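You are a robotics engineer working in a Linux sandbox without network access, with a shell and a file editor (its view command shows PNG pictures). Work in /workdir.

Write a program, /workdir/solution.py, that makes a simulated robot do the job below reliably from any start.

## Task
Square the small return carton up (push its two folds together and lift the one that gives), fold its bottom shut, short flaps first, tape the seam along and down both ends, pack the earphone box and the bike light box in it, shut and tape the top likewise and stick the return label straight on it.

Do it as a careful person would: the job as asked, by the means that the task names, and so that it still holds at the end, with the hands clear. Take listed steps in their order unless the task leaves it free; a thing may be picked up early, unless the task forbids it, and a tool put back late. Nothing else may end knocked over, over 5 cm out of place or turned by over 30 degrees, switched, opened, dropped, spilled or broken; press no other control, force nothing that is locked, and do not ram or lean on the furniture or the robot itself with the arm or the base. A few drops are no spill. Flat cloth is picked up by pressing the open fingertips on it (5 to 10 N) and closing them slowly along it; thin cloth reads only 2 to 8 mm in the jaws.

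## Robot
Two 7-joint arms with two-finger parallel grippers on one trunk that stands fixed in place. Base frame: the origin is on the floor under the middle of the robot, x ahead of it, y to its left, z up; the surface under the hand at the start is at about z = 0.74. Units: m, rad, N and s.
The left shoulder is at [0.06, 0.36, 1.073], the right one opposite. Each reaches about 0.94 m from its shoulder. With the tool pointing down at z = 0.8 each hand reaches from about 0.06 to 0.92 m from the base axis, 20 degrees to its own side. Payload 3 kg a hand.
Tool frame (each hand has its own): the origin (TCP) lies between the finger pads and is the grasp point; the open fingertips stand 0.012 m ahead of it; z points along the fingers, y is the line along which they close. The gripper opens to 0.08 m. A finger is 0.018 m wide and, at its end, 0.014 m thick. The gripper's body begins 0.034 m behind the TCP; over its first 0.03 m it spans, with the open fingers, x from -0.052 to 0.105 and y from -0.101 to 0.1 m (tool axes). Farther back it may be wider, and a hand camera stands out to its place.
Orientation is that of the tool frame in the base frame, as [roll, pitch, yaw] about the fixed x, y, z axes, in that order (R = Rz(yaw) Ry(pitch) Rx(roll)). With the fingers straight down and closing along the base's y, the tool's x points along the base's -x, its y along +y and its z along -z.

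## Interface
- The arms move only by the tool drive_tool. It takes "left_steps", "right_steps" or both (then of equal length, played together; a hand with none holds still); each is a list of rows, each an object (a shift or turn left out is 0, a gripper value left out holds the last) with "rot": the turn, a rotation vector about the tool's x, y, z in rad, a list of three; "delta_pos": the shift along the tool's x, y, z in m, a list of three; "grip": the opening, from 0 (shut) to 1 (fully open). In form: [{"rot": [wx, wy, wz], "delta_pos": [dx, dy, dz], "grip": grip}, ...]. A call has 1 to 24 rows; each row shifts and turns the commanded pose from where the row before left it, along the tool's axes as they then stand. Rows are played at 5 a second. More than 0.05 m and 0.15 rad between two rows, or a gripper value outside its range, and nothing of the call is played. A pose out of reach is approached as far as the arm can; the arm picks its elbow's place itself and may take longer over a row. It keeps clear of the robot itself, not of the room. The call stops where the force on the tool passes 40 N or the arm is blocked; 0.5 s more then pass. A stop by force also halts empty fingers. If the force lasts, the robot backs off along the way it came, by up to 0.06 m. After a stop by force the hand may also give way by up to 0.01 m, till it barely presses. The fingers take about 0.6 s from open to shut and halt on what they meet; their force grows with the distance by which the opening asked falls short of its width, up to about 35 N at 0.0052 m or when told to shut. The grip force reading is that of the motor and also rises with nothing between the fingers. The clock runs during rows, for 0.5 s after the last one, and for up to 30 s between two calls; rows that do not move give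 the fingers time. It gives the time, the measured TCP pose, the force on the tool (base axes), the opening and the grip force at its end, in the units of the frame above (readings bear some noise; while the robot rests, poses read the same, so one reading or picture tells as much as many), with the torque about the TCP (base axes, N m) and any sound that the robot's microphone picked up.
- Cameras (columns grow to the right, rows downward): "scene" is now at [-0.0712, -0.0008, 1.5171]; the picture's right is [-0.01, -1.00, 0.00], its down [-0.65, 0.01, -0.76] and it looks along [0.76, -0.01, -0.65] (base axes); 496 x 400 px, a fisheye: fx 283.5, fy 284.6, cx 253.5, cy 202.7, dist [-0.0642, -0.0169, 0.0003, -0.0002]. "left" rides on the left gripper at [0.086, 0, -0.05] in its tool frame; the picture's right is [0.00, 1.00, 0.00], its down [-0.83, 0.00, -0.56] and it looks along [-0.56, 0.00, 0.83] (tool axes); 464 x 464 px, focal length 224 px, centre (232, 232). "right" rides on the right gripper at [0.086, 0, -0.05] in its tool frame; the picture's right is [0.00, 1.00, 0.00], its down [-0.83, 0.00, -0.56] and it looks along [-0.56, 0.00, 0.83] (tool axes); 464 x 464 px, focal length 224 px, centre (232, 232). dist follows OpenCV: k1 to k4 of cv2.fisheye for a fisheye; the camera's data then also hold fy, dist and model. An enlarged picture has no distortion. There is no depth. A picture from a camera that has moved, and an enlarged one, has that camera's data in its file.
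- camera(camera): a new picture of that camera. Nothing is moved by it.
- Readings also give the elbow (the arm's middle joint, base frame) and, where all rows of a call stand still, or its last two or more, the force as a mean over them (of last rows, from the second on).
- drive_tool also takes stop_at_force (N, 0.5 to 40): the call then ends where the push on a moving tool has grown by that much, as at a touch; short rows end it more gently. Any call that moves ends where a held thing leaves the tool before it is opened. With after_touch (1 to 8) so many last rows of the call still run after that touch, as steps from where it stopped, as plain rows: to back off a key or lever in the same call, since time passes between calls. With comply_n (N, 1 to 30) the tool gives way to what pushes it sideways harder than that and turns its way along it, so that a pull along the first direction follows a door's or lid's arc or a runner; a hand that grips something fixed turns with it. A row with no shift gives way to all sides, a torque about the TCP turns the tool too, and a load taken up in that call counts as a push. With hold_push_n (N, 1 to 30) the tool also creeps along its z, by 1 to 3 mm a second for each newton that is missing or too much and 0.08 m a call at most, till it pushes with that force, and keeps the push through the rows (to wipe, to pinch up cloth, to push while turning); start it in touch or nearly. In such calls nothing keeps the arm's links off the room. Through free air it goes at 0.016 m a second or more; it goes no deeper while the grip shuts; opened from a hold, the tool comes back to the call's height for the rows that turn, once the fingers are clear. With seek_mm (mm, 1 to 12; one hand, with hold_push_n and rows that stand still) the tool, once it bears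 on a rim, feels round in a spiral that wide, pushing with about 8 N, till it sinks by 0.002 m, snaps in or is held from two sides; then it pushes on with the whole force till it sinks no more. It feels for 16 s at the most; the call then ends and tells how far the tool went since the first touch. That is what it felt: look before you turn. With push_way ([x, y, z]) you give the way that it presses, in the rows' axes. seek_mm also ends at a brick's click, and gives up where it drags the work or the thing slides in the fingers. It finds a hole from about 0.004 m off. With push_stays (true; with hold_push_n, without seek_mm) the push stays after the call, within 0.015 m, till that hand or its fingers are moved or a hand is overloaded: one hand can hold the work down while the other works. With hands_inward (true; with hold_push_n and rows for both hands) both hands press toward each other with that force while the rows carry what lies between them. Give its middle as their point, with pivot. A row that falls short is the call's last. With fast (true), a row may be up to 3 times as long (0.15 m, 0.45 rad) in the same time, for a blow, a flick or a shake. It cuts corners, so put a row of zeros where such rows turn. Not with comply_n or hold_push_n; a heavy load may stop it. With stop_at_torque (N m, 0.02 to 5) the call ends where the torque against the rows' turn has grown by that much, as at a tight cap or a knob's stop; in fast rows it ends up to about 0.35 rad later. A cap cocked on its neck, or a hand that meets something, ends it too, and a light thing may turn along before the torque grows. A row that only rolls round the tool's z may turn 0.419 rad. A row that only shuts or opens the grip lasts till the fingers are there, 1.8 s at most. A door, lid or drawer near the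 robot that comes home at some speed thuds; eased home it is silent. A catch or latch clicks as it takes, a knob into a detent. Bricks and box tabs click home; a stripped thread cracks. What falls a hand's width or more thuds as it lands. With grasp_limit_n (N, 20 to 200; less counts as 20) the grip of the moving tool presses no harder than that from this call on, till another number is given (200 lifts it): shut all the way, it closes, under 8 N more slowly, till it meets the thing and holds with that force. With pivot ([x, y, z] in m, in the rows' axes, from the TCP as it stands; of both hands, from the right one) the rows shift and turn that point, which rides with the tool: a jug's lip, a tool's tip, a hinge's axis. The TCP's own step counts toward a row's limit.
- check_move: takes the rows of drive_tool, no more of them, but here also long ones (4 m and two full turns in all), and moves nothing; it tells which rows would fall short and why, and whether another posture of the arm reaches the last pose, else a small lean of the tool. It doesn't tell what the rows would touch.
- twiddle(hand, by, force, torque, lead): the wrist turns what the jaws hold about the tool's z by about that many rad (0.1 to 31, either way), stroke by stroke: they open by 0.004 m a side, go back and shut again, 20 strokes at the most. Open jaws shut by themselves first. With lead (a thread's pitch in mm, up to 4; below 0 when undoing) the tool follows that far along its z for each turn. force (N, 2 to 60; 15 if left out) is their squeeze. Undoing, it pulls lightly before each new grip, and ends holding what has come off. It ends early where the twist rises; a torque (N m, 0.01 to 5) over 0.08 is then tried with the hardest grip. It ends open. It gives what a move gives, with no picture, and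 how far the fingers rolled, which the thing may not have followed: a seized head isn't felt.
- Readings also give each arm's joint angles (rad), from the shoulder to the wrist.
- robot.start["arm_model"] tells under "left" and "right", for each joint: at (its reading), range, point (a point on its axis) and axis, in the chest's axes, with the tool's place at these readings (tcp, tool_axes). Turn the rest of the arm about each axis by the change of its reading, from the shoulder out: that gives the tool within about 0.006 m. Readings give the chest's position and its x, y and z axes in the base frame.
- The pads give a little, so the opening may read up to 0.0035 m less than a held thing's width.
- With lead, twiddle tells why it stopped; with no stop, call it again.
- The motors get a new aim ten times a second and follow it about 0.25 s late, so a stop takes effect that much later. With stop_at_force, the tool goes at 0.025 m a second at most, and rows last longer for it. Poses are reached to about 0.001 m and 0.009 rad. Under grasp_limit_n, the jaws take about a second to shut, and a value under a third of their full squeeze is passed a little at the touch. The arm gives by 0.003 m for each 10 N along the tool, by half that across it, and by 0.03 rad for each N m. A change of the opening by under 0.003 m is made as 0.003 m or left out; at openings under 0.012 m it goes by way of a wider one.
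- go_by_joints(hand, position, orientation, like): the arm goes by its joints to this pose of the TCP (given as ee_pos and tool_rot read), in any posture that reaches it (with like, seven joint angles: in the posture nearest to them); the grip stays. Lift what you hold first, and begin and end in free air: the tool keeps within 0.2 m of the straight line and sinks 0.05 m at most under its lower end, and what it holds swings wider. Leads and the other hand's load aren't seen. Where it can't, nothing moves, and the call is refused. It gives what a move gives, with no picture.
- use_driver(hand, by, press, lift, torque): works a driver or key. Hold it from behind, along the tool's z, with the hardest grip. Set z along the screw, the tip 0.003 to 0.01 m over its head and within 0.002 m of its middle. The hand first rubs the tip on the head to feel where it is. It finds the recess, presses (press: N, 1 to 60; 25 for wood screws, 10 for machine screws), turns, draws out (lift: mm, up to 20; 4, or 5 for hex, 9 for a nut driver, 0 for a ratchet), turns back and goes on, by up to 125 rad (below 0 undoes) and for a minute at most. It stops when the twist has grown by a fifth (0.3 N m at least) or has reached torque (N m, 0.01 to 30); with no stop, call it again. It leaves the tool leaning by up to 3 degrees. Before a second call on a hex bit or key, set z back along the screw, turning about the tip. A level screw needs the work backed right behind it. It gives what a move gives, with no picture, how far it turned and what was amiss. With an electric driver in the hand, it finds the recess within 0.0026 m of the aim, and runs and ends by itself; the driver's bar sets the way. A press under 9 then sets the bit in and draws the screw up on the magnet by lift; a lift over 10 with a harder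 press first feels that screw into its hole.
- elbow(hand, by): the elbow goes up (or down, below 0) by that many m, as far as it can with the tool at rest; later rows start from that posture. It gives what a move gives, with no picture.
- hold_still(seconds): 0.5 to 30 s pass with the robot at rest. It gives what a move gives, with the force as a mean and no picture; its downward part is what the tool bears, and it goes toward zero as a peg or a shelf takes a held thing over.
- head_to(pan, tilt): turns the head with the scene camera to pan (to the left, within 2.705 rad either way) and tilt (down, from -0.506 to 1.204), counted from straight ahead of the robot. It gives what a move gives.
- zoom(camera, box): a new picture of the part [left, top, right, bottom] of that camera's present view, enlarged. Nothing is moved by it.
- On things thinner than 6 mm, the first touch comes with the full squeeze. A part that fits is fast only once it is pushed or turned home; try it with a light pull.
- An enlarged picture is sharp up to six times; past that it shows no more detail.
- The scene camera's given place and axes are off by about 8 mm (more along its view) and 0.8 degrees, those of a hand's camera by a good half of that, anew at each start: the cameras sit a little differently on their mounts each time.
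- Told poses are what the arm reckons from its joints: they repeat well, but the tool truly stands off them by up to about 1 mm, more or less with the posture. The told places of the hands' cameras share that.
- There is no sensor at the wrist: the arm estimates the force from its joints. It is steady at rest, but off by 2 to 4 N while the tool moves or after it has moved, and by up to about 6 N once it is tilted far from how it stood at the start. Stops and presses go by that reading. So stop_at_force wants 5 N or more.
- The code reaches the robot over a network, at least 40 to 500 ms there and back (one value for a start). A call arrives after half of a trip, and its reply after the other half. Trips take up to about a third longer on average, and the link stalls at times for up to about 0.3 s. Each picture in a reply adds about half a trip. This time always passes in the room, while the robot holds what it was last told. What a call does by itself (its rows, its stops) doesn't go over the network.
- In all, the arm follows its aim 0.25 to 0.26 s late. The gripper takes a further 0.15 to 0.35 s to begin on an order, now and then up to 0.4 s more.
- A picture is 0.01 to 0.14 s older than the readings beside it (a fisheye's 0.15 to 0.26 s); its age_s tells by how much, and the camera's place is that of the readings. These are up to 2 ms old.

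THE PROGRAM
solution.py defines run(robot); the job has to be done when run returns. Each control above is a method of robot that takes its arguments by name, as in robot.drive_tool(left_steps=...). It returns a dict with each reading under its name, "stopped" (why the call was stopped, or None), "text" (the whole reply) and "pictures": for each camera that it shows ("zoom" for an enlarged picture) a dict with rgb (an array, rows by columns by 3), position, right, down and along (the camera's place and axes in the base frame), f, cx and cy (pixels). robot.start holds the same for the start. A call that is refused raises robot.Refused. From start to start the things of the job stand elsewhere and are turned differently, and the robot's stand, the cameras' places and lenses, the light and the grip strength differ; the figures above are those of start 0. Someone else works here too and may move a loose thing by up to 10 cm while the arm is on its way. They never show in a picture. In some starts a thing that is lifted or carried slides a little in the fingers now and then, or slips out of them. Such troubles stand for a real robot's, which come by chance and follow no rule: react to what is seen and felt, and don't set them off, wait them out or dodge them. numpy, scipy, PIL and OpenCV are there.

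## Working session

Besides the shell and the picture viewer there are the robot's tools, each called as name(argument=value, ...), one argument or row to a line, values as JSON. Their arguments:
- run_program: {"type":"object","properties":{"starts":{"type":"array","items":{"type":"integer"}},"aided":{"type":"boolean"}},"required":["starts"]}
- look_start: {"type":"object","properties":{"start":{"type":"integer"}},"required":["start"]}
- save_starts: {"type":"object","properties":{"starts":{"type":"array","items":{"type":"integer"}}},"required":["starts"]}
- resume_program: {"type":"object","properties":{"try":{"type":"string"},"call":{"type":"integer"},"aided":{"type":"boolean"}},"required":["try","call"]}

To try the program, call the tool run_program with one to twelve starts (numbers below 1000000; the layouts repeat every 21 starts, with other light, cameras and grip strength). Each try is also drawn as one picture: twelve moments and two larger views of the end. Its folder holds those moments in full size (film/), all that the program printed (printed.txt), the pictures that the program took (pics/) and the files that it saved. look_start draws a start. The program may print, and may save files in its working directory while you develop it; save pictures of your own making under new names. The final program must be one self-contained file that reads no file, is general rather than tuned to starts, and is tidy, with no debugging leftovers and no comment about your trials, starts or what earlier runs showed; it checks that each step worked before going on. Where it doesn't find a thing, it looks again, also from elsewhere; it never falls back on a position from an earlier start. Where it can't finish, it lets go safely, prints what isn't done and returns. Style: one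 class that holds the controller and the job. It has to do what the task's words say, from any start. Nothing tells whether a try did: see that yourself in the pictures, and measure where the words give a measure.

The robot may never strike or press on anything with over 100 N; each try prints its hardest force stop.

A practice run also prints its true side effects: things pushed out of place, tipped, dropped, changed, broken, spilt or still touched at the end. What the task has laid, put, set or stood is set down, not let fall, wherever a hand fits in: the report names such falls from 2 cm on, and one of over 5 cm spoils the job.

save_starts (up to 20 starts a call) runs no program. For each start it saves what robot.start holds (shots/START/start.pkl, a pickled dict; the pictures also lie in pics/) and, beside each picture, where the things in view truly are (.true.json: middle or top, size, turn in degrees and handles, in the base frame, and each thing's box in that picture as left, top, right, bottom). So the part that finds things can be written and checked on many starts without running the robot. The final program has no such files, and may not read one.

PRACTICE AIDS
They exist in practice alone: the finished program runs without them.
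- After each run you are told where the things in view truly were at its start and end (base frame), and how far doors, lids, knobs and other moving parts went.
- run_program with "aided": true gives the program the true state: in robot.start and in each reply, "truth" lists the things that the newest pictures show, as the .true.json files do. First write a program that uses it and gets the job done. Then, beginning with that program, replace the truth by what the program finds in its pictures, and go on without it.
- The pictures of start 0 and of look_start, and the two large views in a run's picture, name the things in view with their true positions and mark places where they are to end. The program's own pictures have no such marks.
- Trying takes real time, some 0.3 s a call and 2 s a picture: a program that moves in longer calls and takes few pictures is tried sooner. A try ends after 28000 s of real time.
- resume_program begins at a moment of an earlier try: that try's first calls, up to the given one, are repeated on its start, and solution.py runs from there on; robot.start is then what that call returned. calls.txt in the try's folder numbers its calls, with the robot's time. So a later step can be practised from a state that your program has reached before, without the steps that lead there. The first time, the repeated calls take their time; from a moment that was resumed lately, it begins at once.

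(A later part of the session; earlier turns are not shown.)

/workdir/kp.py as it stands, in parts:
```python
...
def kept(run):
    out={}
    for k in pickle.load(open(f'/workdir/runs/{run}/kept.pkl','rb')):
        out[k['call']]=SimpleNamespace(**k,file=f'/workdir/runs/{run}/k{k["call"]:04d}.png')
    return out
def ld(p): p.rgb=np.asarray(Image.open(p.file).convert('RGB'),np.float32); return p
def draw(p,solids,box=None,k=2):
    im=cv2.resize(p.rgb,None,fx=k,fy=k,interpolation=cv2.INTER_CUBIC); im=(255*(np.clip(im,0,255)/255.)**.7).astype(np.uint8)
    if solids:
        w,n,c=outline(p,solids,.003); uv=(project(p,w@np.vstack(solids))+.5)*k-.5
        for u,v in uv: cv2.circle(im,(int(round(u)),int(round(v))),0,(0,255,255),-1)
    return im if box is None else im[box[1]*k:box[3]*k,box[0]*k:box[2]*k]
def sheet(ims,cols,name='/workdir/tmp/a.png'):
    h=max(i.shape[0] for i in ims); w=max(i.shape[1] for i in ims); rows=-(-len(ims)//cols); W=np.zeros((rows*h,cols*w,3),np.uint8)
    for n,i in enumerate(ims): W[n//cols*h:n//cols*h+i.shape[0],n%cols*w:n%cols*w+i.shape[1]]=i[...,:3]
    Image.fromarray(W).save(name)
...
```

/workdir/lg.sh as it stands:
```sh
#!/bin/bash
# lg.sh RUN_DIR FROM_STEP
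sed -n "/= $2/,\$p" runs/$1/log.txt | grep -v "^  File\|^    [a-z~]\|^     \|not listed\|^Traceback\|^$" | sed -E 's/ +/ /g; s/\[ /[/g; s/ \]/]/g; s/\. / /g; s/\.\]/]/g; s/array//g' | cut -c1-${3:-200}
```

```bash
cd /workdir; ./lg.sh 062_start0 fold1 170 | grep -v "^\[.*\] match"
```

```text
===== fold1 call 105 clock 228.2
 > fold_short_flaps #105
[236 #108] trued: l e[0.4 0.2 0.1] F[0 1 -0] w3.1 r e[0.2 -0.2 0.2] F[0 1 2] w3.1
[257 #114] short flaps held: l e[2.1 -0.2 3.5] F[2 1 8] w79.6 r e[-0.6 0.9 4.5] F[-1 1 8] w80.0
[267 #120] found carton: (0.648 -0.002 -17.7) | lb=70.3 lw=90.8 rb=70.1 | d[-0.6 0.2] -0.4
 > fold_long_flaps #120
[282 #125] holding: l e[0.6 0.3 -0.4] F[-0 0 3] w79.6 r e[0.1 0.1 0.3] F[-3 3 1] w3.1
[304 #134] straddled: l e[2.4 -2 8.9] F[2 0 17] w78.8 r e[-0.2 -0.2 0.3] F[-2 2 3] w12.5
[320 #142] found carton: (0.644 -0.000 -18.1) | bb=50.6 fb=50.9 lb=87.7 lw=89 rb=87.7 | d[-0.3 -0.7] 0.0
elbow (-0.3879, 117)
===== tape1 call 143 clock 323.4
 > lay_strip #143
[329 #146] see tape gun 0.64 1.00: (0.729 -0.346 -6.2) d[0.2 -0.8] -0.8 tilt 0 z 0.769
[337 #148] gun drawn aside: l e[1.1 0.1 -0.5] F[0 0 -1] w80.0 r e[-0.3 -0.3 0.7] F[0 0 -0] w21.8
[341 #152] see tape gun 0.64 1.00: (0.732 -0.321 -5.7) d[0.9 0] -0.3 tilt 0 z 0.769
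[352 #156] gun gripped: l e[2.1 0.2 7] F[-0 1 15] w78.4 r e[-0.7 0.1 1.1] F[-1 -1 2] w21.8 grip 35.4 0.1
 !! 157 stopped in row 10 (right hand): the held thing left the tool; the commanded pose is now the measured one
 !! MISHAP stopped in row 10 (right hand): the held thing left the tool; the commanded pose is now the measured one ['lay_strip', 'take_gun', 'go', 'move']
[369 #165] see tape gun 0.61 0.95: (0.676 -0.293 -20.8) d[1.1 -1.4] -0.2 tilt 0 z 0.769
[374 #169] found carton: (0.644 -0.000 -18.2) | bb=52.4 fb=52.4 lb=87.7 lw=89.1 rb=87.7 | d[-0.4 -0.9] 0.1
[374 #169] taped []:
 > lay_strip #169
[381 #172] see tape gun 0.68 1.00: (0.677 -0.293 -20.5) d[0.1 -0.9] -0.5 tilt 0 z 0.769
[392 #176] gun gripped: l e[1.2 -0.4 7] F[0 1 15] w78.8 r e[-1.2 0 0] F[-1 0 1] w21.8 grip 34.7 0.1
[400 #179] raised: l e[1.2 -0.5 6.8] F[0 1 15] w78.8 r e[-0.6 0.2 0.8] F[1 -0 -1] w21.8
[404 #181] gun slide [-0.4 -0.4 -6.5] 0.91:
[409 #183] press 0.0080 5.5: l e[1.2 -0.5 6.8] F[-1 1 15] w78.8 r e[1 -0.7 1.1] F[7 1 -2] w21.8
[412 #184] roll [0.124 -0.033 6] 0.0080 4.7 heard: rip: l e[1.1 -0.5 6.8] F[-1 1 15] w78.8 r e[0.8 -1 0.4] F[6 1 -2] w22.2
[414 #185] roll [0.124 -0.009 6] 0.0088 4.7 heard: rip: l e[1.1 -0.5 6.8] F[-1 1 15] w78.8 r e[1.1 -1.7 0.7] F[6 2 -2] w22.2
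[420 #188] press 0.0010 7.7: l e[1.1 -0.5 6.8] F[0 0 15] w78.8 r e[-0.3 -0.3 3.6] F[2 -1 7] w21.8
[422 #189] roll [0.08 0.014 -4] 0.0010 8.8 heard: rip: l e[1.1 -0.5 6.7] F[0 0 15] w78.8 r e[-0.1 -0.4 3.5] F[3 -0 8] w21.8
[424 #190] roll [0.055 0.014 -8] 0.0008 7.1 heard: rip: l e[1.1 -0.5 6.7] F[0 0 15] w78.8 r e[-0.7 -0.8 2.9] F[3 2 6] w21.8
[435 #195] press 0.0010 7.0: l e[0.2 -0.5 6.3] F[-3 -0 16] w80.0 r e[-1 -0.8 2.9] F[2 1 6] w21.8
[438 #196] roll [0.023 0.014 -3.707] 0.0010 9.3 heard: rip: l e[0.2 -0.3 6.3] F[-3 0 16] w80.0 r e[-0.3 -0.1 3.3] F[3 1 8] w21.8
[442 #197] roll [-0.009 0.014 0.587] 0.0007 8.8 heard: rip, rip: l e[0.3 -0.1 6.3] F[-3 0 16] w80.0 r e[0 -0.1 2.9] F[3 1 8] w21.8
[445 #198] roll [-0.042 0.014 4.88] 0.0005 7.9 heard: rip, rip: l e[0.3 -0.1 6.3] F[-3 0 16] w80.0 r e[-0.5 -0.4 2.6] F[3 1 7] w21.8
[448 #199] roll [-0.074 0.014 6] 0.0005 8.2 heard: rip: l e[0.4 -0.1 6.3] F[-2 0 16] w80.0 r e[-1.3 0.2 2.9] F[2 0 7] w21.8
[451 #200] roll [-0.106 0.014 6] 0.0005 7.1 heard: rip: l e[0.4 -0.1 6.3] F[-2 0 16] w80.0 r e[-0.9 -0.7 2.8] F[3 0 6] w21.8
[474 #205] press 0.0007 4.8: l e[1.2 -0.1 6.2] F[-0 0 15] w80.0 r e[-3.2 -0.8 0.3] F[-4 1 1] w21.8
[476 #206] press 0.0014 6.2: l e[1.4 -0 6.2] F[1 0 15] w80.0 r e[-3.4 -1.1 0.4] F[-5 1 0] w21.8
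[478 #207] roll [-0.124 -0.033 104] 0.0014 5.3 heard: rip: l e[1.5 -0.1 6.2] F[1 0 15] w80.0 r e[-3.4 -1 0.3] F[-4 1 0] w21.8
[481 #208] roll [-0.124 -0.056 104] 0.0017 4.1 heard: rip: l e[1.5 -0.1 6.2] F[1 0 15] w80.0 r e[-4 -1.1 0.2] F[-3 1 0] w21.8
[488 #210] away heard: snap: l e[1.5 -0.2 6.2] F[0 0 16] w80.0 r e[-1.7 0.3 -0] F[1 1 -2] w21.8
[496 #214] gun slide [0.9 0.2 -10.3] 0.93:
[507 #217] gun back: r e[-2 -0.3 1.1] F[-0 0 -3] w21.8
[518 #224] found carton: (0.647 -0.001 -17.4) | bb=90.1 fb=90.2 lb=89.9 lw=89.2 rb=89.9 | d[-1.1 -0.5] -0.1
[518 #224] taped ['far end', 'near end', 'seam']:
[523 #227] see tape gun 0.61 0.98: (0.730 -0.321 -4.8)
elbow (-0.4381, 215)
===== turn call 228 clock 525.4
 > flip #228
[534 #231] clamped: l e[0.9 6.1 -0.1] F[0 11 1] w80.0 r e[0.5 -4.3 -0.6] F[-0 -8 5] w80.0
[551 #236] set down: l e[1.5 6.8 -0.4] F[-1 10 2] w80.0 r e[1.4 -3.8 -0.7] F[-0 -8 6] w80.0
[567 #244] found carton: (0.642 -0.001 -17.6) | bb=90.1 fb=90.1 lb=89.8 lw=89.2 | d[-1.3 1.1] -1.0
[575 #249] found carton: (0.642 0.000 -18.2) | bb=90.1 fb=90.1 lb=89.8 lw=89.2 rb=89.8 | d[-0.4 -0.5] -0.4 []
elbow (-0.383, 240)
===== pack call 250 clock 578.2
 > spread_long_flaps #250
[604 #260] found carton: (0.642 0.001 -18.0) | bb=90 bt=-28.4 fb=90.1 ft=-28.9 lb=89.8 lw=89.2 rb=89.8 | d[-0 -0.8] -0.1 []
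[610 #263] see earphone box 0.57 1.00: (0.630 0.449 89.9) d[0.2 -2.7] 0.1 tilt 0 z 0.757
 > put_box_in ('earphone box',) #263
[616 #266] see earphone box 0.68 1.00: (0.631 0.444 90.0) d[-0.6 1.6] -0.0 tilt 0 z 0.757
[622 #268] gripped earphone box: l e[-0.4 0.9 0.4] F[-0 -0 -0] w52.6 r e[0 -0.2 -0.1] F[1 0 1] w80.0 grip 0.0 19.9
[637 #273] inside: l e[0.6 0.3 -1.2] F[-0 -0 0] w52.6 r e[-0.1 -0.2 0] F[1 1 0] w80.0
[644 #277] packed earphone box 0.171:
[655 #282] found carton: (0.642 0.001 -18.1) | bb=90 bt=-28.4 fb=90.1 ft=-28.9 lb=89.8 lw=89.2 rb=89.8 | d[-0.2 -0.8] 0.0 [([0.0, 0.001, 0.761], 162.0, 0)]
[662 #286] see bike light box 0.51 0.80: (0.759 0.450 90.1) d[0.3 -3.8] -0.1 tilt 0 z 0.76
 > put_box_in ('bike light box',) #287
[670 #290] see bike light box 0.63 0.90: (0.760 0.444 89.7) d[-0.6 1.7] 0.3 tilt 0 z 0.76
[675 #292] gripped bike light box: l e[0.2 -0.4 -0.2] F[-0 1 -0] w44.9 r e[0 -0.2 0.4] F[-1 1 1] w80.0 grip 0.1 20.6
[690 #297] inside: l e[-0.3 -0.5 0.8] F[1 -1 -0] w44.9 r e[0 -0.3 0.4] F[-1 1 1] w80.0
[695 #301] packed bike light box 0.134:
[707 #306] found carton: (0.643 0.001 -18.0) | bb=90 bt=-28.4 fb=90.1 ft=-28.9 lb=89.8 lw=89.2 rb=89.8 | d[-0.3 -0.9] -0.0 [([0.0, 0.001, 0.761], 162.0, 0), ([0.001, 0.00
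elbow (-0.384, 257)
===== fold2 call 307 clock 710.1
 > fold_short_flaps #307
[719 #310] trued: l e[0.2 -0 -0.1] F[-1 -0 -1] w2.7 r e[0.5 0.3 0.6] F[0 1 2] w2.7
[739 #316] short flaps held: l e[2.1 -0.1 2.6] F[-1 1 8] w80.0 r e[-0.9 1.7 5.3] F[-2 -1 10] w80.0
[749 #322] found carton: (0.641 0.000 -18.2) | bb=90 bt=-28.4 fb=90 ft=-28.9 lb=89.7 lt=66.8 lw=89.2 rb=89.7 rt=68.9 | d[-0.1 -0.5] -0.4 [([0.001, 0.002, 0.761], 162.0, 0
 > fold_long_flaps #322
[764 #327] holding: l e[0.4 0.8 -0.8] F[0 -1 4] w80.0 r e[0.2 -0.4 0.4] F[-2 3 2] w3.5
[789 #336] straddled: l e[2.6 -1.4 8.6] F[-1 -0 17] w78.8 r e[0.5 -0.7 0.6] F[-0 4 1] w10.5
[807 #345] found carton: (0.638 -0.002 -19.9) | bb=90 bt=49.8 fb=90 ft=49.8 lb=89.7 lt=87.5 lw=89.2 rb=89.7 rt=87.5 | d[-0.8 -1] 0.0 [([0.0, 0.002, 0.76], 160.0, 0), ([-0
elbow (-0.3878, 319)
===== tape2 call 346 clock 810.1
 > lay_strip #346
[816 #349] see tape gun 0.65 1.00: (0.732 -0.321 -4.9) d[0.3 -0.5] -0.1 tilt 0 z 0.769
[826 #353] gun gripped: l e[1.7 -0.1 6.7] F[-1 -1 14] w79.2 r e[-1.1 0.1 1.1] F[-0 -0 3] w21.8 grip 34.9 0.1
 !! 354 stopped in row 15 (right hand): the held thing left the tool; the commanded pose is now the measured one
 !! MISHAP stopped in row 15 (right hand): the held thing left the tool; the commanded pose is now the measured one ['lay_strip', 'take_gun', 'go', 'move']
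[844 #362] see tape gun 0.57 1.00: (0.600 -0.288 -23.6) d[1.1 -0.8] -0.4 tilt 0 z 0.769
[849 #366] found carton: (0.638 -0.002 -19.8) | bb=90 bt=51.3 fb=90 ft=51 lb=89.7 lt=87.6 lw=89.2 rt=87.6 | d[-0.7 -1] -0.1 [([0.001, 0.002, 0.76], 160.0, 0), ([0.0, 0.00
[849 #366] taped []:
 > lay_strip #366
[858 #369] see tape gun 0.64 1.00: (0.601 -0.288 -23.2) d[0.3 -0.8] -0.8 tilt 0 z 0.769
[869 #373] gun gripped: l e[1.4 -0.1 6.3] F[-1 1 14] w79.2 r e[-1.2 0.5 0.8] F[-0 0 2] w21.8 grip 35.1 0.1
[876 #376] raised: l e[1.4 -0.1 6] F[-1 1 12] w79.2 r e[-0.9 -0.4 0.2] F[1 1 -3] w21.8
[880 #378] gun slide [2.5 1 -15.5] 0.72:
[886 #380] press 0.0080 5.9: l e[1.6 -0 5.8] F[-2 1 13] w79.2 r e[0.9 -0.2 1.3] F[7 2 -1] w21.8
[888 #381] roll [0.124 -0.033 6] 0.0080 5.2 heard: snap, rip: l e[1.6 -0 5.8] F[-2 1 13] w79.2 r e[1.1 -0.6 0.7] F[5 2 -2] w21.8
[890 #382] roll [0.124 -0.009 6] 0.0083 4.8 heard: rip: l e[1.6 -0 5.8] F[-2 1 13] w79.2 r e[1.2 -0.8 0.9] F[5 1 -1] w22.2
[897 #385] press 0.0010 3.5: l e[1.5 0.1 5.3] F[-1 1 12] w79.2 r e[-0.7 0.5 1.7] F[1 0 3] w21.8
[898 #386] press 0.0028 7.8: l e[1.5 0.1 5.3] F[-0 1 12] w79.2 r e[-0.8 0.4 3.2] F[2 0 8] w21.8
[901 #387] roll [0.08 0.014 -4] 0.0028 7.7 heard: rip: l e[1.5 0.1 5.3] F[-0 1 12] w79.2 r e[-0.4 1.3 3.1] F[2 1 8] w21.8
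[903 #388] roll [0.055 0.014 -8] 0.0029 5.9 heard: rip: l e[1.5 0.1 5.3] F[-0 1 12] w79.2 r e[-0.9 1.1 3] F[3 2 6] w21.8
[913 #393] press 0.0034 7.6: l e[-0.1 -0.2 4.7] F[-5 2 15] w80.0 r e[-1.3 0.9 3.4] F[2 1 8] w21.8
[917 #394] roll [0.023 0.014 -3.707] 0.0034 8.6 heard: rip: l e[-0.1 -0.2 4.7] F[-5 2 15] w80.0 r e[-0.1 1 3.6] F[2 0 9] w21.8
[920 #395] roll [-0.009 0.014 0.587] 0.0032 8.5 heard: rip, rip: l e[0 -0.2 4.7] F[-5 2 15] w80.0 r e[-0.6 1.3 3.7] F[2 2 8] w21.8
[923 #396] roll [-0.042 0.014 4.88] 0.0031 7.9 heard: rip, rip: l e[0 -0.2 4.7] F[-5 2 15] w80.0 r e[-0.4 1.4 3.4] F[2 1 8] w21.8
[926 #397] roll [-0.074 0.014 6] 0.0031 9.3 heard: rip: l e[0 -0.2 4.7] F[-5 2 15] w80.0 r e[-0.2 0.7 3.6] F[3 1 9] w21.8
[929 #398] roll [-0.106 0.014 6] 0.0028 8.6 heard: rip: l e[0 -0.2 4.7] F[-5 2 15] w80.0 r e[-0.7 1.3 3.3] F[4 2 9] w21.8
[952 #403] press 0.0026 7.2: l e[1.7 -0 4.7] F[1 2 13] w80.0 r e[-4.9 2.1 0.5] F[-6 1 -0] w21.8
[955 #404] roll [-0.124 -0.033 104] 0.0026 7.6 heard: rip: l e[1.7 -0 4.7] F[1 2 13] w80.0 r e[-4.9 2.5 0.1] F[-6 1 0] w21.8
[957 #405] roll [-0.124 -0.056 104] 0.0024 6.4 heard: rip, snap, rip: l e[1.7 -0 4.7] F[1 2 13] w80.0 r e[-4.7 2.3 0] F[-5 1 1] w21.8
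[964 #407] away heard: snap: l e[1.7 -0 4.7] F[0 2 13] w80.0 r e[-2.4 2.7 0.6] F[1 1 -1] w21.8
[974 #411] gun slide [1.5 0.6 -13.1] 0.79:
 !! 412 heard: thud
 !! 412 stopped in row 10 (right hand): the held thing left the tool; the commanded pose is now the measured one
 !! MISHAP stopped in row 10 (right hand): the held thing left the tool; the commanded pose is now the measured one ['lay_strip', 'leave_carton', 'lay_gun_down', 'go', 'm
[990 #420] see tape gun 0.58 0.86: (0.798 -0.162 -144.1)
[995 #424] found carton: (0.640 -0.003 -19.5) | bb=90 bt=90 fb=90 ft=90.3 lb=89.7 lt=90 lw=89.2 rt=90 | d[-0.6 -0.7] -0.4 [([0.001, 0.002, 0.76], 160.0, 0), ([0.0, 0.003,
[995 #424] taped ['far end', 'near end', 'seam']:
[1001 #427] see tape gun 0.58 0.89: (0.798 -0.162 -143.8)
 > slide #427
 !! 428 right hand out of reach, approached as far as the arm can: row 16 (row 16: joint 7 at its end (1 is at the shoulder); short by 0.004 m and 0.017 rad)
 !! MISHAP the right hand cannot reach its aim ['slide', 'find_gun', 'approach', 'hover', 'go', 'move']
 !! 433 right hand out of reach, approached as far as the arm can: row 4 (row 4: joint 7 at its end (1 is at the shoulder); short by 0.011 m and 0.0 rad)
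[1021 #436] see tape gun 0.58 0.86: (0.798 -0.162 -144.0)
 > slide #436
 !! 437 right hand out of reach, approached as far as the arm can: row 16 (row 16: joint 7 at its end (1 is at the shoulder); short by 0.004 m and 0.017 rad)
 !! MISHAP the right hand cannot reach its aim ['slide', 'find_gun', 'approach', 'hover', 'go', 'move']
 !! 439 right hand out of reach, approached as far as the arm can: row 4 (row 4: joint 7 at its end (1 is at the shoulder); short by 0.018 m and 0.0 rad)
[1036 #442] see tape gun 0.58 0.91: (0.797 -0.161 -143.8)
 > slide #442
 !! 443 right hand out of reach, approached as far as the arm can: row 16 (row 16: joint 7 at its end (1 is at the shoulder); short by 0.004 m and 0.017 rad)
 !! MISHAP the right hand cannot reach its aim ['slide', 'find_gun', 'approach', 'hover', 'go', 'move']
 !! 445 right hand out of reach, approached as far as the arm can: row 4 (row 4: joint 7 at its end (1 is at the shoulder); short by 0.009 m and 0.0 rad)
elbow (-0.4509, 417)
===== label call 447 clock 1049.8
[1051 #449] see label 0.83 0.74: (0.700 -0.517 -16.1) d[1.7 0.8] -0.9 tilt 0 z 0.815
 > stick_label #449
[1058 #453] see label 0.86 0.93: (0.700 -0.514 -16.7) d[1.6 -1.6] -0.3 tilt 0 z 0.815
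[1073 #457] label pinched: r e[0.8 0.2 2.1] F[2 2 4] w0.4 true [235.7 -500.8 -13] 2.5 tilt 0 [0.815, 0.844]
[1078 #459] label peeled: r e[-0.4 -0.4 -0.8] F[-1 1 1] w0.4 true [158.6 -504.8 106] 2.5 tilt 65 [0.904, 0.994]
[1082 #461] label over: r e[-0.3 -0.1 -0.6] F[-0 2 1] w0.4 true [26.7 -0.9 106] -0.5 tilt 65 [0.904, 0.994]
[1092 #465] label laid: r e[0.2 -0.1 -0.3] F[-1 2 1] w0.4 true [5.5 -1 12] -0.5 tilt 3 [0.839, 0.871]
[1100 #468] label pinned: l e[0.7 -0.8 3.7] F[-3 1 10] w80.0 r e[0.1 -0.9 -1.6] F[-1 2 -2] w0.4 true [5.8 -1.9 11] -0.5 tilt 0 [0.84, 0.869]
[1105 #471] label left: l e[0.6 -0.5 3.7] F[-2 1 10] w80.0 r e[-0.2 0.1 -0.4] F[1 2 1] w20.3 true [-1.8 -1.5 -3] -0.5 tilt 0 [0.84, 0.84]
[1112 #475] label free: l e[-0.7 -0.4 -0.2] F[1 2 -0] w80.0 true [-1.8 -1.5 -3] -0.5 tilt 0 [0.84, 0.84]
[1122 #481] found carton: (0.640 -0.002 -19.7) | bb=90 bt=89.9 fb=90 ft=90.2 lb=89.7 lt=89.9 lw=89.2 | d[-1.4 -0.7] -0.2 [([0.0, 0.002, 0.761], 160.0, 0), ([0.0, 0.003, 0
[1122 #481] label seen [-3.6 0.7] 0.1 0.85: true [-2.3 -1.7 -3] -0.3 tilt 0 [0.84, 0.84]
 > press_label #481
[1129 #483] label pressed: l e[-0.3 -0 2.5] F[-1 0 6] w25.4 r e[-0.7 -0.3 0] F[0 1 1] w80.0
[1134 #486] label pressed: l e[-0.2 0.2 2.4] F[-2 1 5] w25.4 r e[-0.4 -0.4 0] F[-0 1 1] w80.0
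[1139 #489] label pressed: l e[-0.1 0.2 2.5] F[-2 1 6] w25.4 r e[-0.6 -0.3 0] F[-0 1 1] w80.0
[1145 #492] label pressed: l e[0.3 -0.1 2.4] F[-2 2 6] w25.4 r e[-0.6 -0.3 0] F[-0 2 1] w80.0
[1154 #497] found carton: (0.640 -0.003 -19.7) | bb=90 bt=89.9 fb=90 ft=90.2 lb=89.7 lt=89.9 lw=89.2 | d[-1.4 -0.7] -0.2 [([0.0, 0.002, 0.761], 160.0, 0), ([-0.0, 0.003, 
[1154 #497] label seen [-4 0.8] 0.1 0.85: true [-2.3 -1.6 -3] -0.3 tilt 0 [0.84, 0.84]
elbow (-0.4051, 455)
END 1188.3 32.37192421
```

View /workdir/runs/062_start0/film.png

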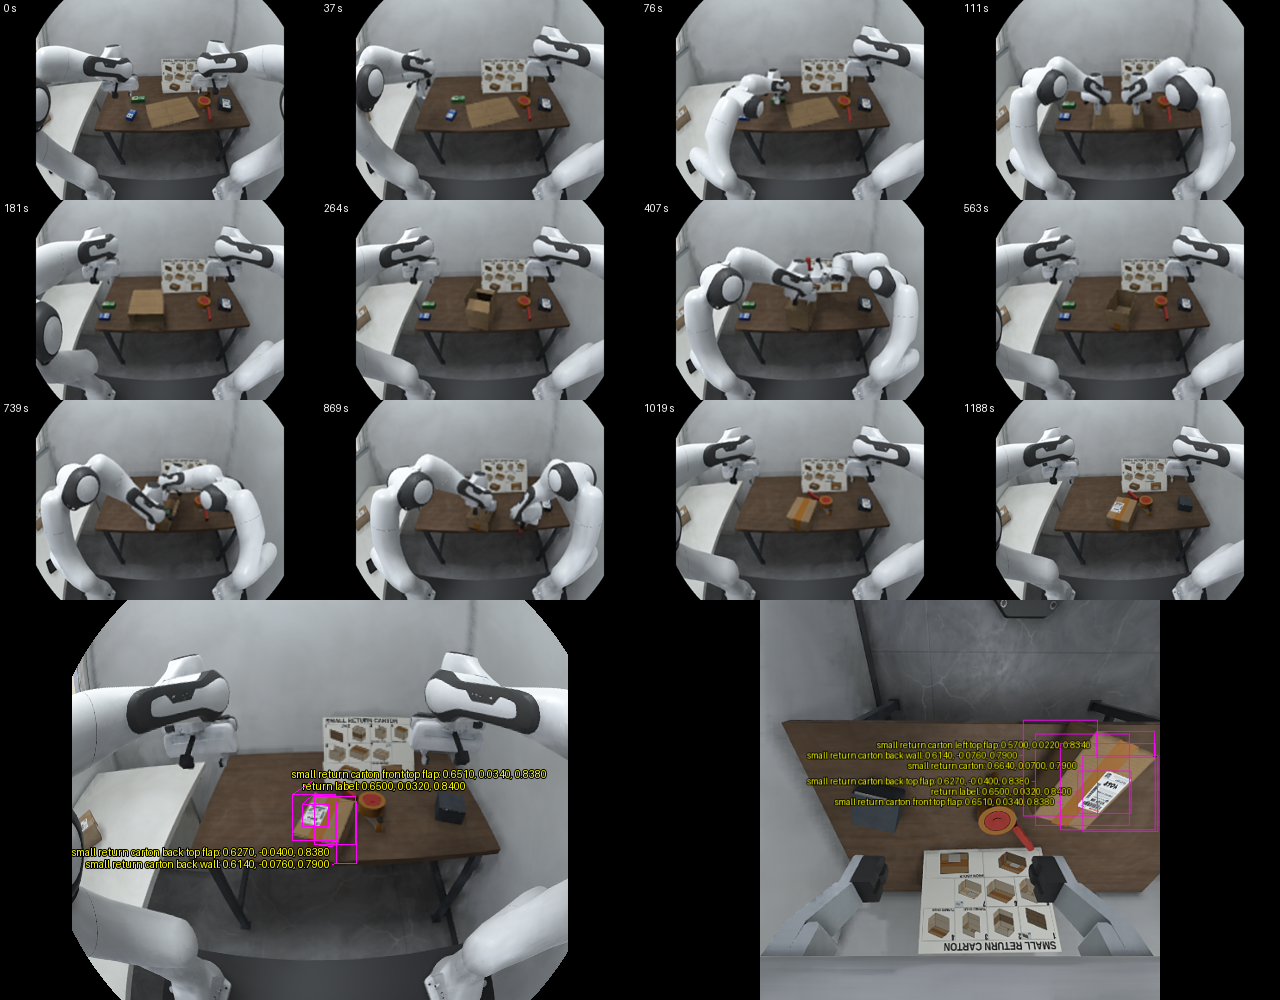

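```bash
cd /workdir && ./lg.sh 062_start18 tape1 150 | grep -v "^\[.*\] match\| roll \| press \|label pressed" | cut -c1-150; for c in 156 157 354 411 412; do awk -v c=$c '/^###/{p=($2==c)} p' runs/062_start0/text.txt | grep -v "^left\|chest\|head pan\|elbow" | cut -c1-160; done; grep -n "def gun_raising" -A16 tmp/job_060.py; grep -n "def gun_grip" -A6 tmp/job_060.py; grep -n "def take_gun" -A40 tmp/job_060.py
```

```text
===== tape1 call 142 clock 279.8
 > lay_strip #142
[285 #145] see tape gun 0.68 1.00: (0.792 -0.295 5.7) d[0.1 0.8] -0.7 tilt 0 z 0.769
[292 #147] gun drawn aside: l e[1.4 0.3 -1.1] F[-1 -0 2] w79.9 r e[-0 0.6 -0.4] F[1 -0 1] w22.0
[296 #151] see tape gun 0.66 1.00: (0.789 -0.269 6.7) d[-0.1 0.6] -0.7 tilt 0 z 0.769
[304 #155] gun gripped: l e[2.3 0.1 7.3] F[-2 -1 18] w78.8 r e[-0.9 0.4 -0.4] F[1 -1 -0] w22.0 grip 41.0 0.0
[313 #159] raised: l e[2.2 0.2 7.3] F[-3 -0 19] w78.8 r e[-0.5 -0 0.5] F[1 -0 -4] w22.0
[316 #161] gun slide [-0.6 -2.2 -5.2] 0.86:
[394 #192] away heard: snap: l e[3.2 0.5 6.4] F[3 -1 18] w79.9 r e[-1.2 -3.6 -0.9] F[2 -1 -5] w22.0
[402 #196] gun slide [0.4 -2.7 -8.6] 0.77:
[411 #199] gun back: r e[0.2 -2.3 -0.8] F[-0 0 -4] w22.0
[422 #207] found carton: (0.649 0.008 -15.6) | bb=90.2 fb=90.2 lb=89.9 lw=87.7 rb=89.9 | d[-2.1 -1.4] -0.1
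[422 #207] taped ['far end', 'near end', 'seam']:
[426 #210] see tape gun 0.63 1.00: (0.791 -0.268 7.9)
elbow (-0.4179, 197)
===== turn call 211 clock 427.7
 > flip #211
[435 #214] clamped: l e[1.1 6.5 -0.2] F[2 11 2] w79.9 r e[0.9 -4.4 0.1] F[0 -12 1] w79.9
[451 #219] set down: l e[1.2 6.3 -0.2] F[2 12 3] w79.9 r e[2.1 -5.1 -0.8] F[3 -11 2] w79.9
[463 #227] found carton: (0.643 -0.001 -18.2) | bb=90.2 fb=90.1 lb=89.8 lw=87.7 | d[-1.9 -0.5] -0.4
[470 #232] found carton: (0.643 0.000 -18.2) | bb=90.2 fb=90.1 lb=89.8 lw=87.7 rb=89.9 | d[-1.2 -1.3] -0.4 []
elbow (-0.383, 223)
===== pack call 233 clock 471.6
 > spread_long_flaps #233
[496 #243] found carton: (0.644 0.002 -17.8) | bb=90.1 bt=-28.3 fb=90.1 ft=-28.3 lb=89.8 lw=87.7 rb=89.8 | d[-1.5 -1.8] -0.3 []
[500 #246] see earphone box 0.56 1.00: (0.629 0.450 89.9) d[0.1 -4.6] 0.1 tilt 0 z 0.757
 > put_box_in ('earphone box',) #246
[506 #249] see earphone box 0.60 1.00: (0.630 0.444 90.3) d[-1.1 0.8] -0.3 tilt 0 z 0.757
[511 #251] gripped earphone box: l e[-0.8 0.1 -0.1] F[-3 -0 2] w52.9 r e[0.1 -0.2 0.1] F[2 2 -1] w79.9 grip 0.0 19.2
[526 #256] inside: l e[-0.2 0.5 -1.2] F[-2 -0 0] w52.9 r e[0.4 -0.4 0.2] F[1 1 0] w79.9
[532 #260] packed earphone box 0.172:
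[542 #265] found carton: (0.644 0.002 -17.9) | bb=90.1 bt=-28.3 fb=90.1 ft=-28.3 lb=89.8 lw=87.7 rb=89.8 | d[-1.5 -2] -0.2 [([-0.0, 0.001, 0.761], -18
[548 #269] see bike light box 0.52 0.92: (0.759 0.449 90.4) d[0.9 -3.8] -0.4 tilt 0 z 0.76
 > put_box_in ('bike light box',) #270
[554 #273] see bike light box 0.59 0.93: (0.761 0.445 90.3) d[-0.8 0.5] -0.3 tilt 0 z 0.76
[558 #275] gripped bike light box: l e[-0.4 -0.1 -0] F[-1 1 3] w45.2 r e[0 -0.2 0.1] F[0 0 -1] w79.9 grip 0.0 17.7
[571 #280] inside: l e[0.5 -0.3 0.1] F[-1 0 1] w45.2 r e[-0.1 0.1 -0.1] F[1 0 -2] w79.9
[576 #284] packed bike light box 0.142:
[587 #289] found carton: (0.644 0.002 -17.9) | bb=90.1 bt=-28.3 fb=90.1 ft=-28.3 lb=89.8 lw=87.7 rb=89.8 | d[-1.3 -1.6] -0.2 [([-0.0, 0.001, 0.761], -
elbow (-0.3831, 240)
===== fold2 call 290 clock 588.7
 > fold_short_flaps #290
[596 #293] trued: l e[0.1 0.3 -0.6] F[-4 -0 2] w2.7 r e[-0.1 0.5 -0.6] F[2 0 -1] w3.2
[615 #299] short flaps held: l e[2 0.2 3] F[-2 1 9] w79.7 r e[-0.4 0.9 4.6] F[0 -2 9] w79.9
[624 #305] found carton: (0.645 0.003 -18.8) | bb=90 bt=-28.3 fb=90 ft=-28.3 lb=89.7 lt=67.8 lw=87.8 rb=89.7 rt=69.8 | d[-1.7 -1.9] -0.6 [([-0.0, 0.00
 > fold_long_flaps #305
[638 #310] holding: l e[0.6 0.4 -0.5] F[-0 -1 3] w79.7 r e[0.2 -1.1 0.2] F[1 2 3] w3.2
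[659 #319] straddled: l e[3.1 -1.8 9.1] F[-1 -1 18] w78.8 r e[0.4 -0.6 0.3] F[4 2 2] w10.4
[676 #328] found carton: (0.641 0.003 -20.7) | bb=90 bt=49.9 fb=90 ft=49.8 lb=89.7 lt=88.6 lw=87.8 rb=89.7 rt=88.6 | d[-1.2 -1.5] -0.5 [([0.0, 0.002, 
elbow (-0.3859, 302)
===== tape2 call 329 clock 677.8
 > lay_strip #329
[683 #332] see tape gun 0.67 1.00: (0.789 -0.270 8.0) d[0 0.5] -1.0 tilt 0 z 0.769
[690 #334] gun drawn aside: l e[-0.2 -0.2 -0.4] F[0 -0 1] w79.7 r e[0.1 0 -0.5] F[2 1 1] w22.1
[693 #338] see tape gun 0.69 1.00: (0.787 -0.262 8.9) d[0.8 0.2] -0.9 tilt 0 z 0.769
[702 #342] gun gripped: l e[1.2 0.1 6.6] F[-2 -1 14] w78.8 r e[-0.4 0.4 0.9] F[3 0 3] w22.0 grip 41.0 0.0
[711 #346] raised: l e[1.4 0 5.9] F[-4 -1 14] w78.8 r e[0.3 0.3 0.3] F[2 1 -6] w22.0
[714 #348] gun slide [0.2 -3.5 -3] 0.81:
[794 #380] away heard: snap: l e[2.1 -0.1 5.4] F[2 -1 14] w79.9 r e[-1.7 -1 1] F[3 -0 -3] w22.0
[801 #384] gun slide [0.7 -3.2 -4.2] 0.89:
[811 #387] gun back: r e[-1.2 -0 0.1] F[1 0 -4] w22.0
[822 #394] found carton: (0.645 0.003 -20.0) | bb=90 bt=90.2 fb=90 ft=89.9 lb=89.7 lt=89.9 lw=87.9 | d[-3 -2.5] -0.4 [([-0.001, 0.0, 0.76], -20.0, 0),
[822 #394] taped ['far end', 'near end', 'seam']:
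[826 #397] see tape gun 0.62 1.00: (0.790 -0.266 7.6)
elbow (-0.425, 385)
===== label call 398 clock 827.7
[829 #400] see label 0.83 0.81: (0.697 -0.461 -9.5) d[-4.2 1.1] -0.5 tilt 0 z 0.815
 > stick_label #400
[835 #404] see label 0.88 1.00: (0.693 -0.458 -8.9) d[0.4 -1.8] -1.1 tilt 0 z 0.815
[848 #408] label pinched: l e[0.5 0.2 -1] F[-0 -2 1] w79.7 r e[0.7 0.6 2.1] F[3 2 4] w0.4 true [207.9 -455.7 -13] 11.0 tilt 18 [0.815, 0.844]
[852 #410] label peeled: l e[0.7 0.3 -1.1] F[-1 -1 2] w79.7 r e[-0.3 -0 -0.6] F[1 1 -2] w0.4 true [135.6 -470.4 106] 11.0 tilt 65 [0.904, 0.994]
[855 #412] label over: l e[0.5 0.3 -1] F[-1 -2 1] w79.7 r e[-0.4 0.5 -0.4] F[2 1 -0] w0.4 true [25.3 -1.9 106] 0.0 tilt 65 [0.904, 0.994]
[864 #416] label laid: l e[0.5 0.2 -1] F[-1 -1 0] w79.7 r e[-0.2 0.7 0.1] F[-0 1 2] w0.4 true [4.1 -2.1 13] 0.0 tilt 3 [0.84, 0.871]
[871 #419] label pinned: l e[0.8 -0.4 3.9] F[-4 -2 14] w79.9 r e[0 0.1 -1.7] F[1 2 -2] w0.4 true [5 -1.8 12] 0.0 tilt 0 [0.84, 0.869]
[875 #422] label left: l e[1.5 -0.1 4.1] F[-2 -1 14] w79.9 r e[-0.1 0.7 0.2] F[3 0 -0] w20.3 true [-2.2 -2.3 -3] 0.0 tilt 0 [0.84, 0.841]
[881 #426] label free: l e[0.2 0.6 -1.3] F[0 1 3] w79.7 true [-2.2 -2.3 -3] 0.0 tilt 0 [0.84, 0.841]
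[888 #431] found carton: (0.647 0.003 -20.1) | bb=90 bt=90.1 fb=90 ft=89.8 lb=89.7 lt=89.8 lw=87.9 rt=89.8 | d[-1.8 -2.1] 0.2 [([-0.0, 0.001, 0.761], 
[888 #431] label seen [-4.7 0.9] 0.5 1.00: true [-4 -2.3 -3] 0.1 tilt 0 [0.84, 0.841]
 > press_label #431
[914 #448] found carton: (0.647 0.002 -19.9) | bb=90 bt=90.1 fb=90 ft=89.9 lb=89.7 lt=89.8 lw=87.9 | d[-2 -1.9] -0.0 [([-0.0, 0.001, 0.761], -20.0, 0)
[914 #448] label seen [-4.7 0.8] 0.2 1.00: true [-4.2 -2.1 -3] -0.1 tilt 0 [0.84, 0.841]
elbow (-0.3981, 405)
 !! 455 left hand out of reach, approached as far as the arm can: row 16 (row 16: the arm is stretched; short by 0.005 m and 0.017 rad)
END 942.2 25.830491593
### 156 drive_tool {'right_steps': 1, 'grasp_limit_n': 200} 
 clock: 351.5
right_ee_pos: [0.6791, -0.3326, 0.7701]
right_tool_rot: [-3.14, 0.0, 3.046]
right_ft_force: [-1.3, -0.9, 1.8]
right_mean force: [-1.17, -0.35, 2.25]
right_torque: [-0.12, 0.04, 0.05]
right_grip_width: 0.0218
right_finger_force: 35.4
right_joint angles: [0.103, 0.689, -0.056, 1.915, 0.068, 0.538, 0.096]
right joints allow a turn about the tool's z of: [2.443, -4.363]
### 157 drive_tool {'right_steps': 23} 
 clock: 354.7
right_ee_pos: [0.6261, -0.2961, 0.8612]
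right_tool_rot: [2.82, -0.436, 2.775]
right_ft_force: [0.6, -0.7, 0.5]
right_torque: [-0.15, 0.12, 0.21]
right_grip_width: 0.0
right_finger_force: 27.2
right_joint angles: [-0.112, 0.515, 0.11, 1.913, 0.459, 1.061, 0.134]
right joints allow a turn about the tool's z of: [2.094, -4.712]
stopped in row 10 (right hand): the held thing left the tool; the commanded pose is now the measured one
### 354 drive_tool {'right_steps': 23} 
 clock: 829.9
right_ee_pos: [0.6018, -0.2891, 0.9038]
right_tool_rot: [2.686, -0.71, 2.608]
right_ft_force: [1.0, -1.6, 0.8]
right_torque: [-0.02, 0.23, -0.1]
right_grip_width: 0.0
right_finger_force: 27.1
right_joint angles: [-0.202, 0.454, 0.126, 1.95, 0.693, 1.267, 0.23]
right joints allow a turn about the tool's z of: [1.92, -4.887]
stopped in row 15 (right hand): the held thing left the tool; the commanded pose is now the measured one
### 411 camera {'camera': 'right'} 
 taken
### 412 drive_tool {'right_steps': 11} 
 clock: 976.8
right_ee_pos: [0.6624, -0.3156, 1.0087]
right_tool_rot: [2.534, -1.11, 2.21]
right_ft_force: [1.1, 0.1, 3.3]
right_torque: [-0.27, 0.22, 0.11]
right_grip_width: 0.0
right_finger_force: 23.8
right_joint angles: [-0.55, 0.44, 0.367, 1.878, 1.044, 1.374, 0.604]
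right joints allow a turn about the tool's z of: [1.396, -5.236]
heard: thud
stopped in row 10 (right hand): the held thing left the tool; the commanded pose is now the measured one
478:    def gun_raising(self):
479-        """Poses that turn the gun nearly upright while its head, too heavy for the grip, slides on the table."""
480-        start = self.gun.point(GUN_GRIP + down(180) @ ROLLER) * vec(1, 1, 0)
481-        spin = Rotation.from_matrix(UPRIGHT @ down(180).T).as_rotvec(degrees=True) / 120
482-        poses = []
483-        for turn, share in zip((2, 6, 12, 20, 30, 40, 50, 60, 70, 80, 88), (0, 0.15, 0.3, 0.45, 0.6, 0.7, 0.8, 0.9, 1, 1, 1)):
484-            axes = rz(self.gun.yaw * (1 - share) - 0.45 * max(0, turn - 50)) @ Rotation.from_rotvec(spin * turn, degrees=True).as_matrix() @ down(180)
485-            lean = np.hypot(*axes[:2, 2])
486-            height = max(-0.029 * axes[2, 2] + 0.006 * lean, -0.025 * axes[2, 2] + ROLLER_R * lean)
487-            poses.append((start + vec((0.68 - start[0]) * share, 0, TABLE + height + 0.001) - axes @ ROLLER, axes))
488-        return poses
489-
490-    def roller(self, x, z, slant):
491-        """The right hand's pose with the gun's roller over the seam; slant leans the handle to the robot."""
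492-        axes = ry(-slant) @ UPRIGHT
493-        return self.at(*(vec(x, 0, z) - axes @ ROLLER), axes)
494-
475:    def gun_grip(self, lift=0.0, opening=None):
476-        return self.gun.pose(GUN_GRIP + up(lift), down(180), opening)
477-
478-    def gun_raising(self):
479-        """Poses that turn the gun nearly upright while its head, too heavy for the grip, slides on the table."""
480-        start = self.gun.point(GUN_GRIP + down(180) @ ROLLER) * vec(1, 1, 0)
481-        spin = Rotation.from_matrix(UPRIGHT @ down(180).T).as_rotvec(degrees=True) / 120
495:    def take_gun(self):
496-        self.park('right')
497-        self.go('right', self.gun_grip(0.1, 0.05))
498-        self.go('right', self.gun_grip(0.03), self.gun_grip(), step=0.015, rest=1)
499-        self.grip('right', 0.0, limit=200)
500-        self.report('gun')
501-        if abs(self.opening('right') - 0.022) > 0.004:
502-            raise Trouble('the tape gun is not in the hand')
503-        raising = self.gun_raising()
504-        self.go('right', *raising, step=0.02, turn=0.1)
505-        self.shift('right', up(0.03), step=0.015)
506-        self.shift('right', up(0.09), step=0.03)
507-        self.report('raised')
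508-
509-    def put_gun_back(self):
510-        raising = self.gun_raising()
511-        p, axes = raising[-1]
512-        self.go('right', (p + up(0.12), axes), (p + up(0.02),), step=0.03, turn=0.12)
513-        self.go('right', *raising[::-1], self.gun_grip(), step=0.02, turn=0.1, rest=1)
514-        self.report('gun back')
515-        self.grip('right', 0.05)
516-        self.shift('right', up(0.1))
517-
518-    def steadying(self, x, y, z, axes):
519-        """The open left hand leaning out beside the carton, with its upper fingertip over a point of the top."""
520-        return self.at(*(vec(x, y, CARD + z) - axes @ vec(0, -0.04, TIP)), axes, 0.08)
521-
522-    def load(self):
523-        """The force on the gun in the carton's axes, and its torque about the fingers."""
524-        return np.append(self.force('right') @ self.carton.axes, self.now['right_torque'] @ self.axes('right')[:, 2])
525-
526-    def roll(self, spots, inward, push, depth, tries):
527-        """Rolls along one face through spots (x, z, slant), keeping up a push. Where no tape is heard to run, it
528-        goes back and presses harder. Gives the depth that the push needed, or None if the tape did not take."""
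529-        across = inward[0] < 0
530-        give = 0.0017 if across else 0.0005
531-
532-        def pose(spot, deep):
533-            return self.roller(*(vec(*spot[:2]) + deep * inward), spot[2])
534-
535-        def missing():
```

```bash
cd /workdir && grep -l "left the tool" runs/*/text.txt runs/*/log.txt 2>/dev/null | sed 's/\/[a-z]*.txt//' | sort -u | tr '\n' ' '; echo; for d in $(ls -d runs/05[5-9]* runs/06*); do n=$(grep -c "left the tool" $d/text.txt 2>/dev/null); g=$(grep -c "\] gun:\|gun gripped" $d/log.txt); b=$(grep -c "staged\|gripped e\|gripped b\|inside" $d/log.txt); echo -n "$(basename $d):$n/$g/$b "; done; echo; grep -n "left the tool" -B3 runs/060_*/log.txt runs/059_*/log.txt | cut -c1-190
```

```text
runs/042_start3 runs/042_start4 runs/044_start4 runs/057_start13 runs/057_start3 runs/058_start3 runs/060_start2 runs/060_start4 runs/061_start13 runs/062_start0 
055_start4:0/2/0 056_start13:0/1/3 056_start3:0/0/3 056_start4:0/0/3 057_start13:1/1/3 057_start3:1/2/5 057_start4:0/1/3 058_start3:1/1/0 059_start1:0/0/0 059_start3:0/0/0 059_start4:0/0/0 059_start6:0/0/0 060_start0:0/2/5 060_start13:0/1/3 060_start16:0/3/5 060_start18:0/0/3 060_start2:1/2/5 060_start4:3/4/5 060_start6:0/4/5 060_start9:0/2/5 061_start0:0/0/2 061_start13:1/0/3 062_start0:3/4/6 062_start18:0/2/6 
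runs/060_start2/log.txt-3-elbow -0.377 [array([ 0.11, -0.36,  0.02,  2.22,  0.01,  1.28,  0.13]), array([ 0.25, -0.37, -0.1 ,  2.23, -0.04,  1.28,  0.17])]
runs/060_start2/log.txt-4-===== prepare call 14 clock 7.3
runs/060_start2/log.txt-5-[32 #29] staged earphone box: l e[ 0.   0.  -0.4] F[ 0. -0.  0.] w80.1 r e[ 0.1  0.2 -0.4] F[-1. -0.  1.] w80.1 |  in[0.632, 0.059, 0.818][([0.63, 0.445, 0.757], 0.
runs/060_start2/log.txt:6:   !! 41 stopped in row 1 (left hand): the held thing left the tool; the commanded pose is now the measured one
--
runs/060_start4/log.txt-2-['bike light box', 'carton', 'earphone box', 'front bottom flap', 'inside', 'left bottom flap', 'left wall', 'return label']
runs/060_start4/log.txt-3-elbow -0.3851 [array([ 0.07, -0.36,  0.06,  2.22,  0.02,  1.28,  0.12]), array([ 0.32, -0.37, -0.16,  2.23, -0.06,  1.28,  0.19])]
runs/060_start4/log.txt-4-===== prepare call 14 clock 4.2
runs/060_start4/log.txt:5:   !! 24 stopped in row 2 (left hand): the held thing left the tool; the commanded pose is now the measured one
--
runs/060_start4/log.txt-118-carton [0.628  0.0795 0.    ] -12.1 moved [0. 0.]
runs/060_start4/log.txt-119-carton [0.628  0.0795 0.    ] -12.1 moved [0. 0.]
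runs/060_start4/log.txt-120-   !! 454 heard: thud
runs/060_start4/log.txt:121:   !! 454 stopped in row 13 (left hand): the held thing left the tool; the commanded pose is now the measured one
--
runs/060_start4/log.txt-177-carton [0.6159 0.0801 0.    ] -21.2 moved [-0.  -0.3]
runs/060_start4/log.txt-178-carton [0.6154 0.0807 0.    ] -21.2 moved [-0.6  0.4]
runs/060_start4/log.txt-179-[1052 #672] gun: l e[0.8 1.3 4.9] F[-4.  1.  8.] w80.1 r e[ 1.7 -2.2  2.4] F[ 4. -6.  4.] w22.1 T[-0.67  0.04 -0.11] | bt=90.2 fb=90 ft=90 lb=89.7 lt=89.9 lw=88.2
runs/060_start4/log.txt:180:   !! 675 stopped in row 10 (right hand): the held thing left the tool; the commanded pose is now the measured one
--
runs/060_start4/log.txt-193-    ~~~~~~~~~^^^^^^^^^^^^^^^^^^^^^^^^^^^^^^^^^
runs/060_start4/log.txt-194-  File "solution.py", line 160, in move
runs/060_start4/log.txt-195-    raise Trouble(reply['stopped'])
runs/060_start4/log.txt:196:<run_path>.Trouble: stopped in row 10 (right hand): the held thing left the tool; the commanded pose is now the measured one
```

```bash
cd /workdir && cat > tmp/s2.py <<'EOF'
import sys; sys.path.insert(0,'/workdir')
from kp import *
ims=[]
for run,calls in (('062_start0',(181,214,378,411)),('062_start18',(161,196,348,384))):
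    K=kept(run)
    for c in calls: ims.append(draw(ld(K[c]),None,k=1))
sheet(ims,4)
EOF
python3 tmp/s2.py
```

```text
(no output)
```

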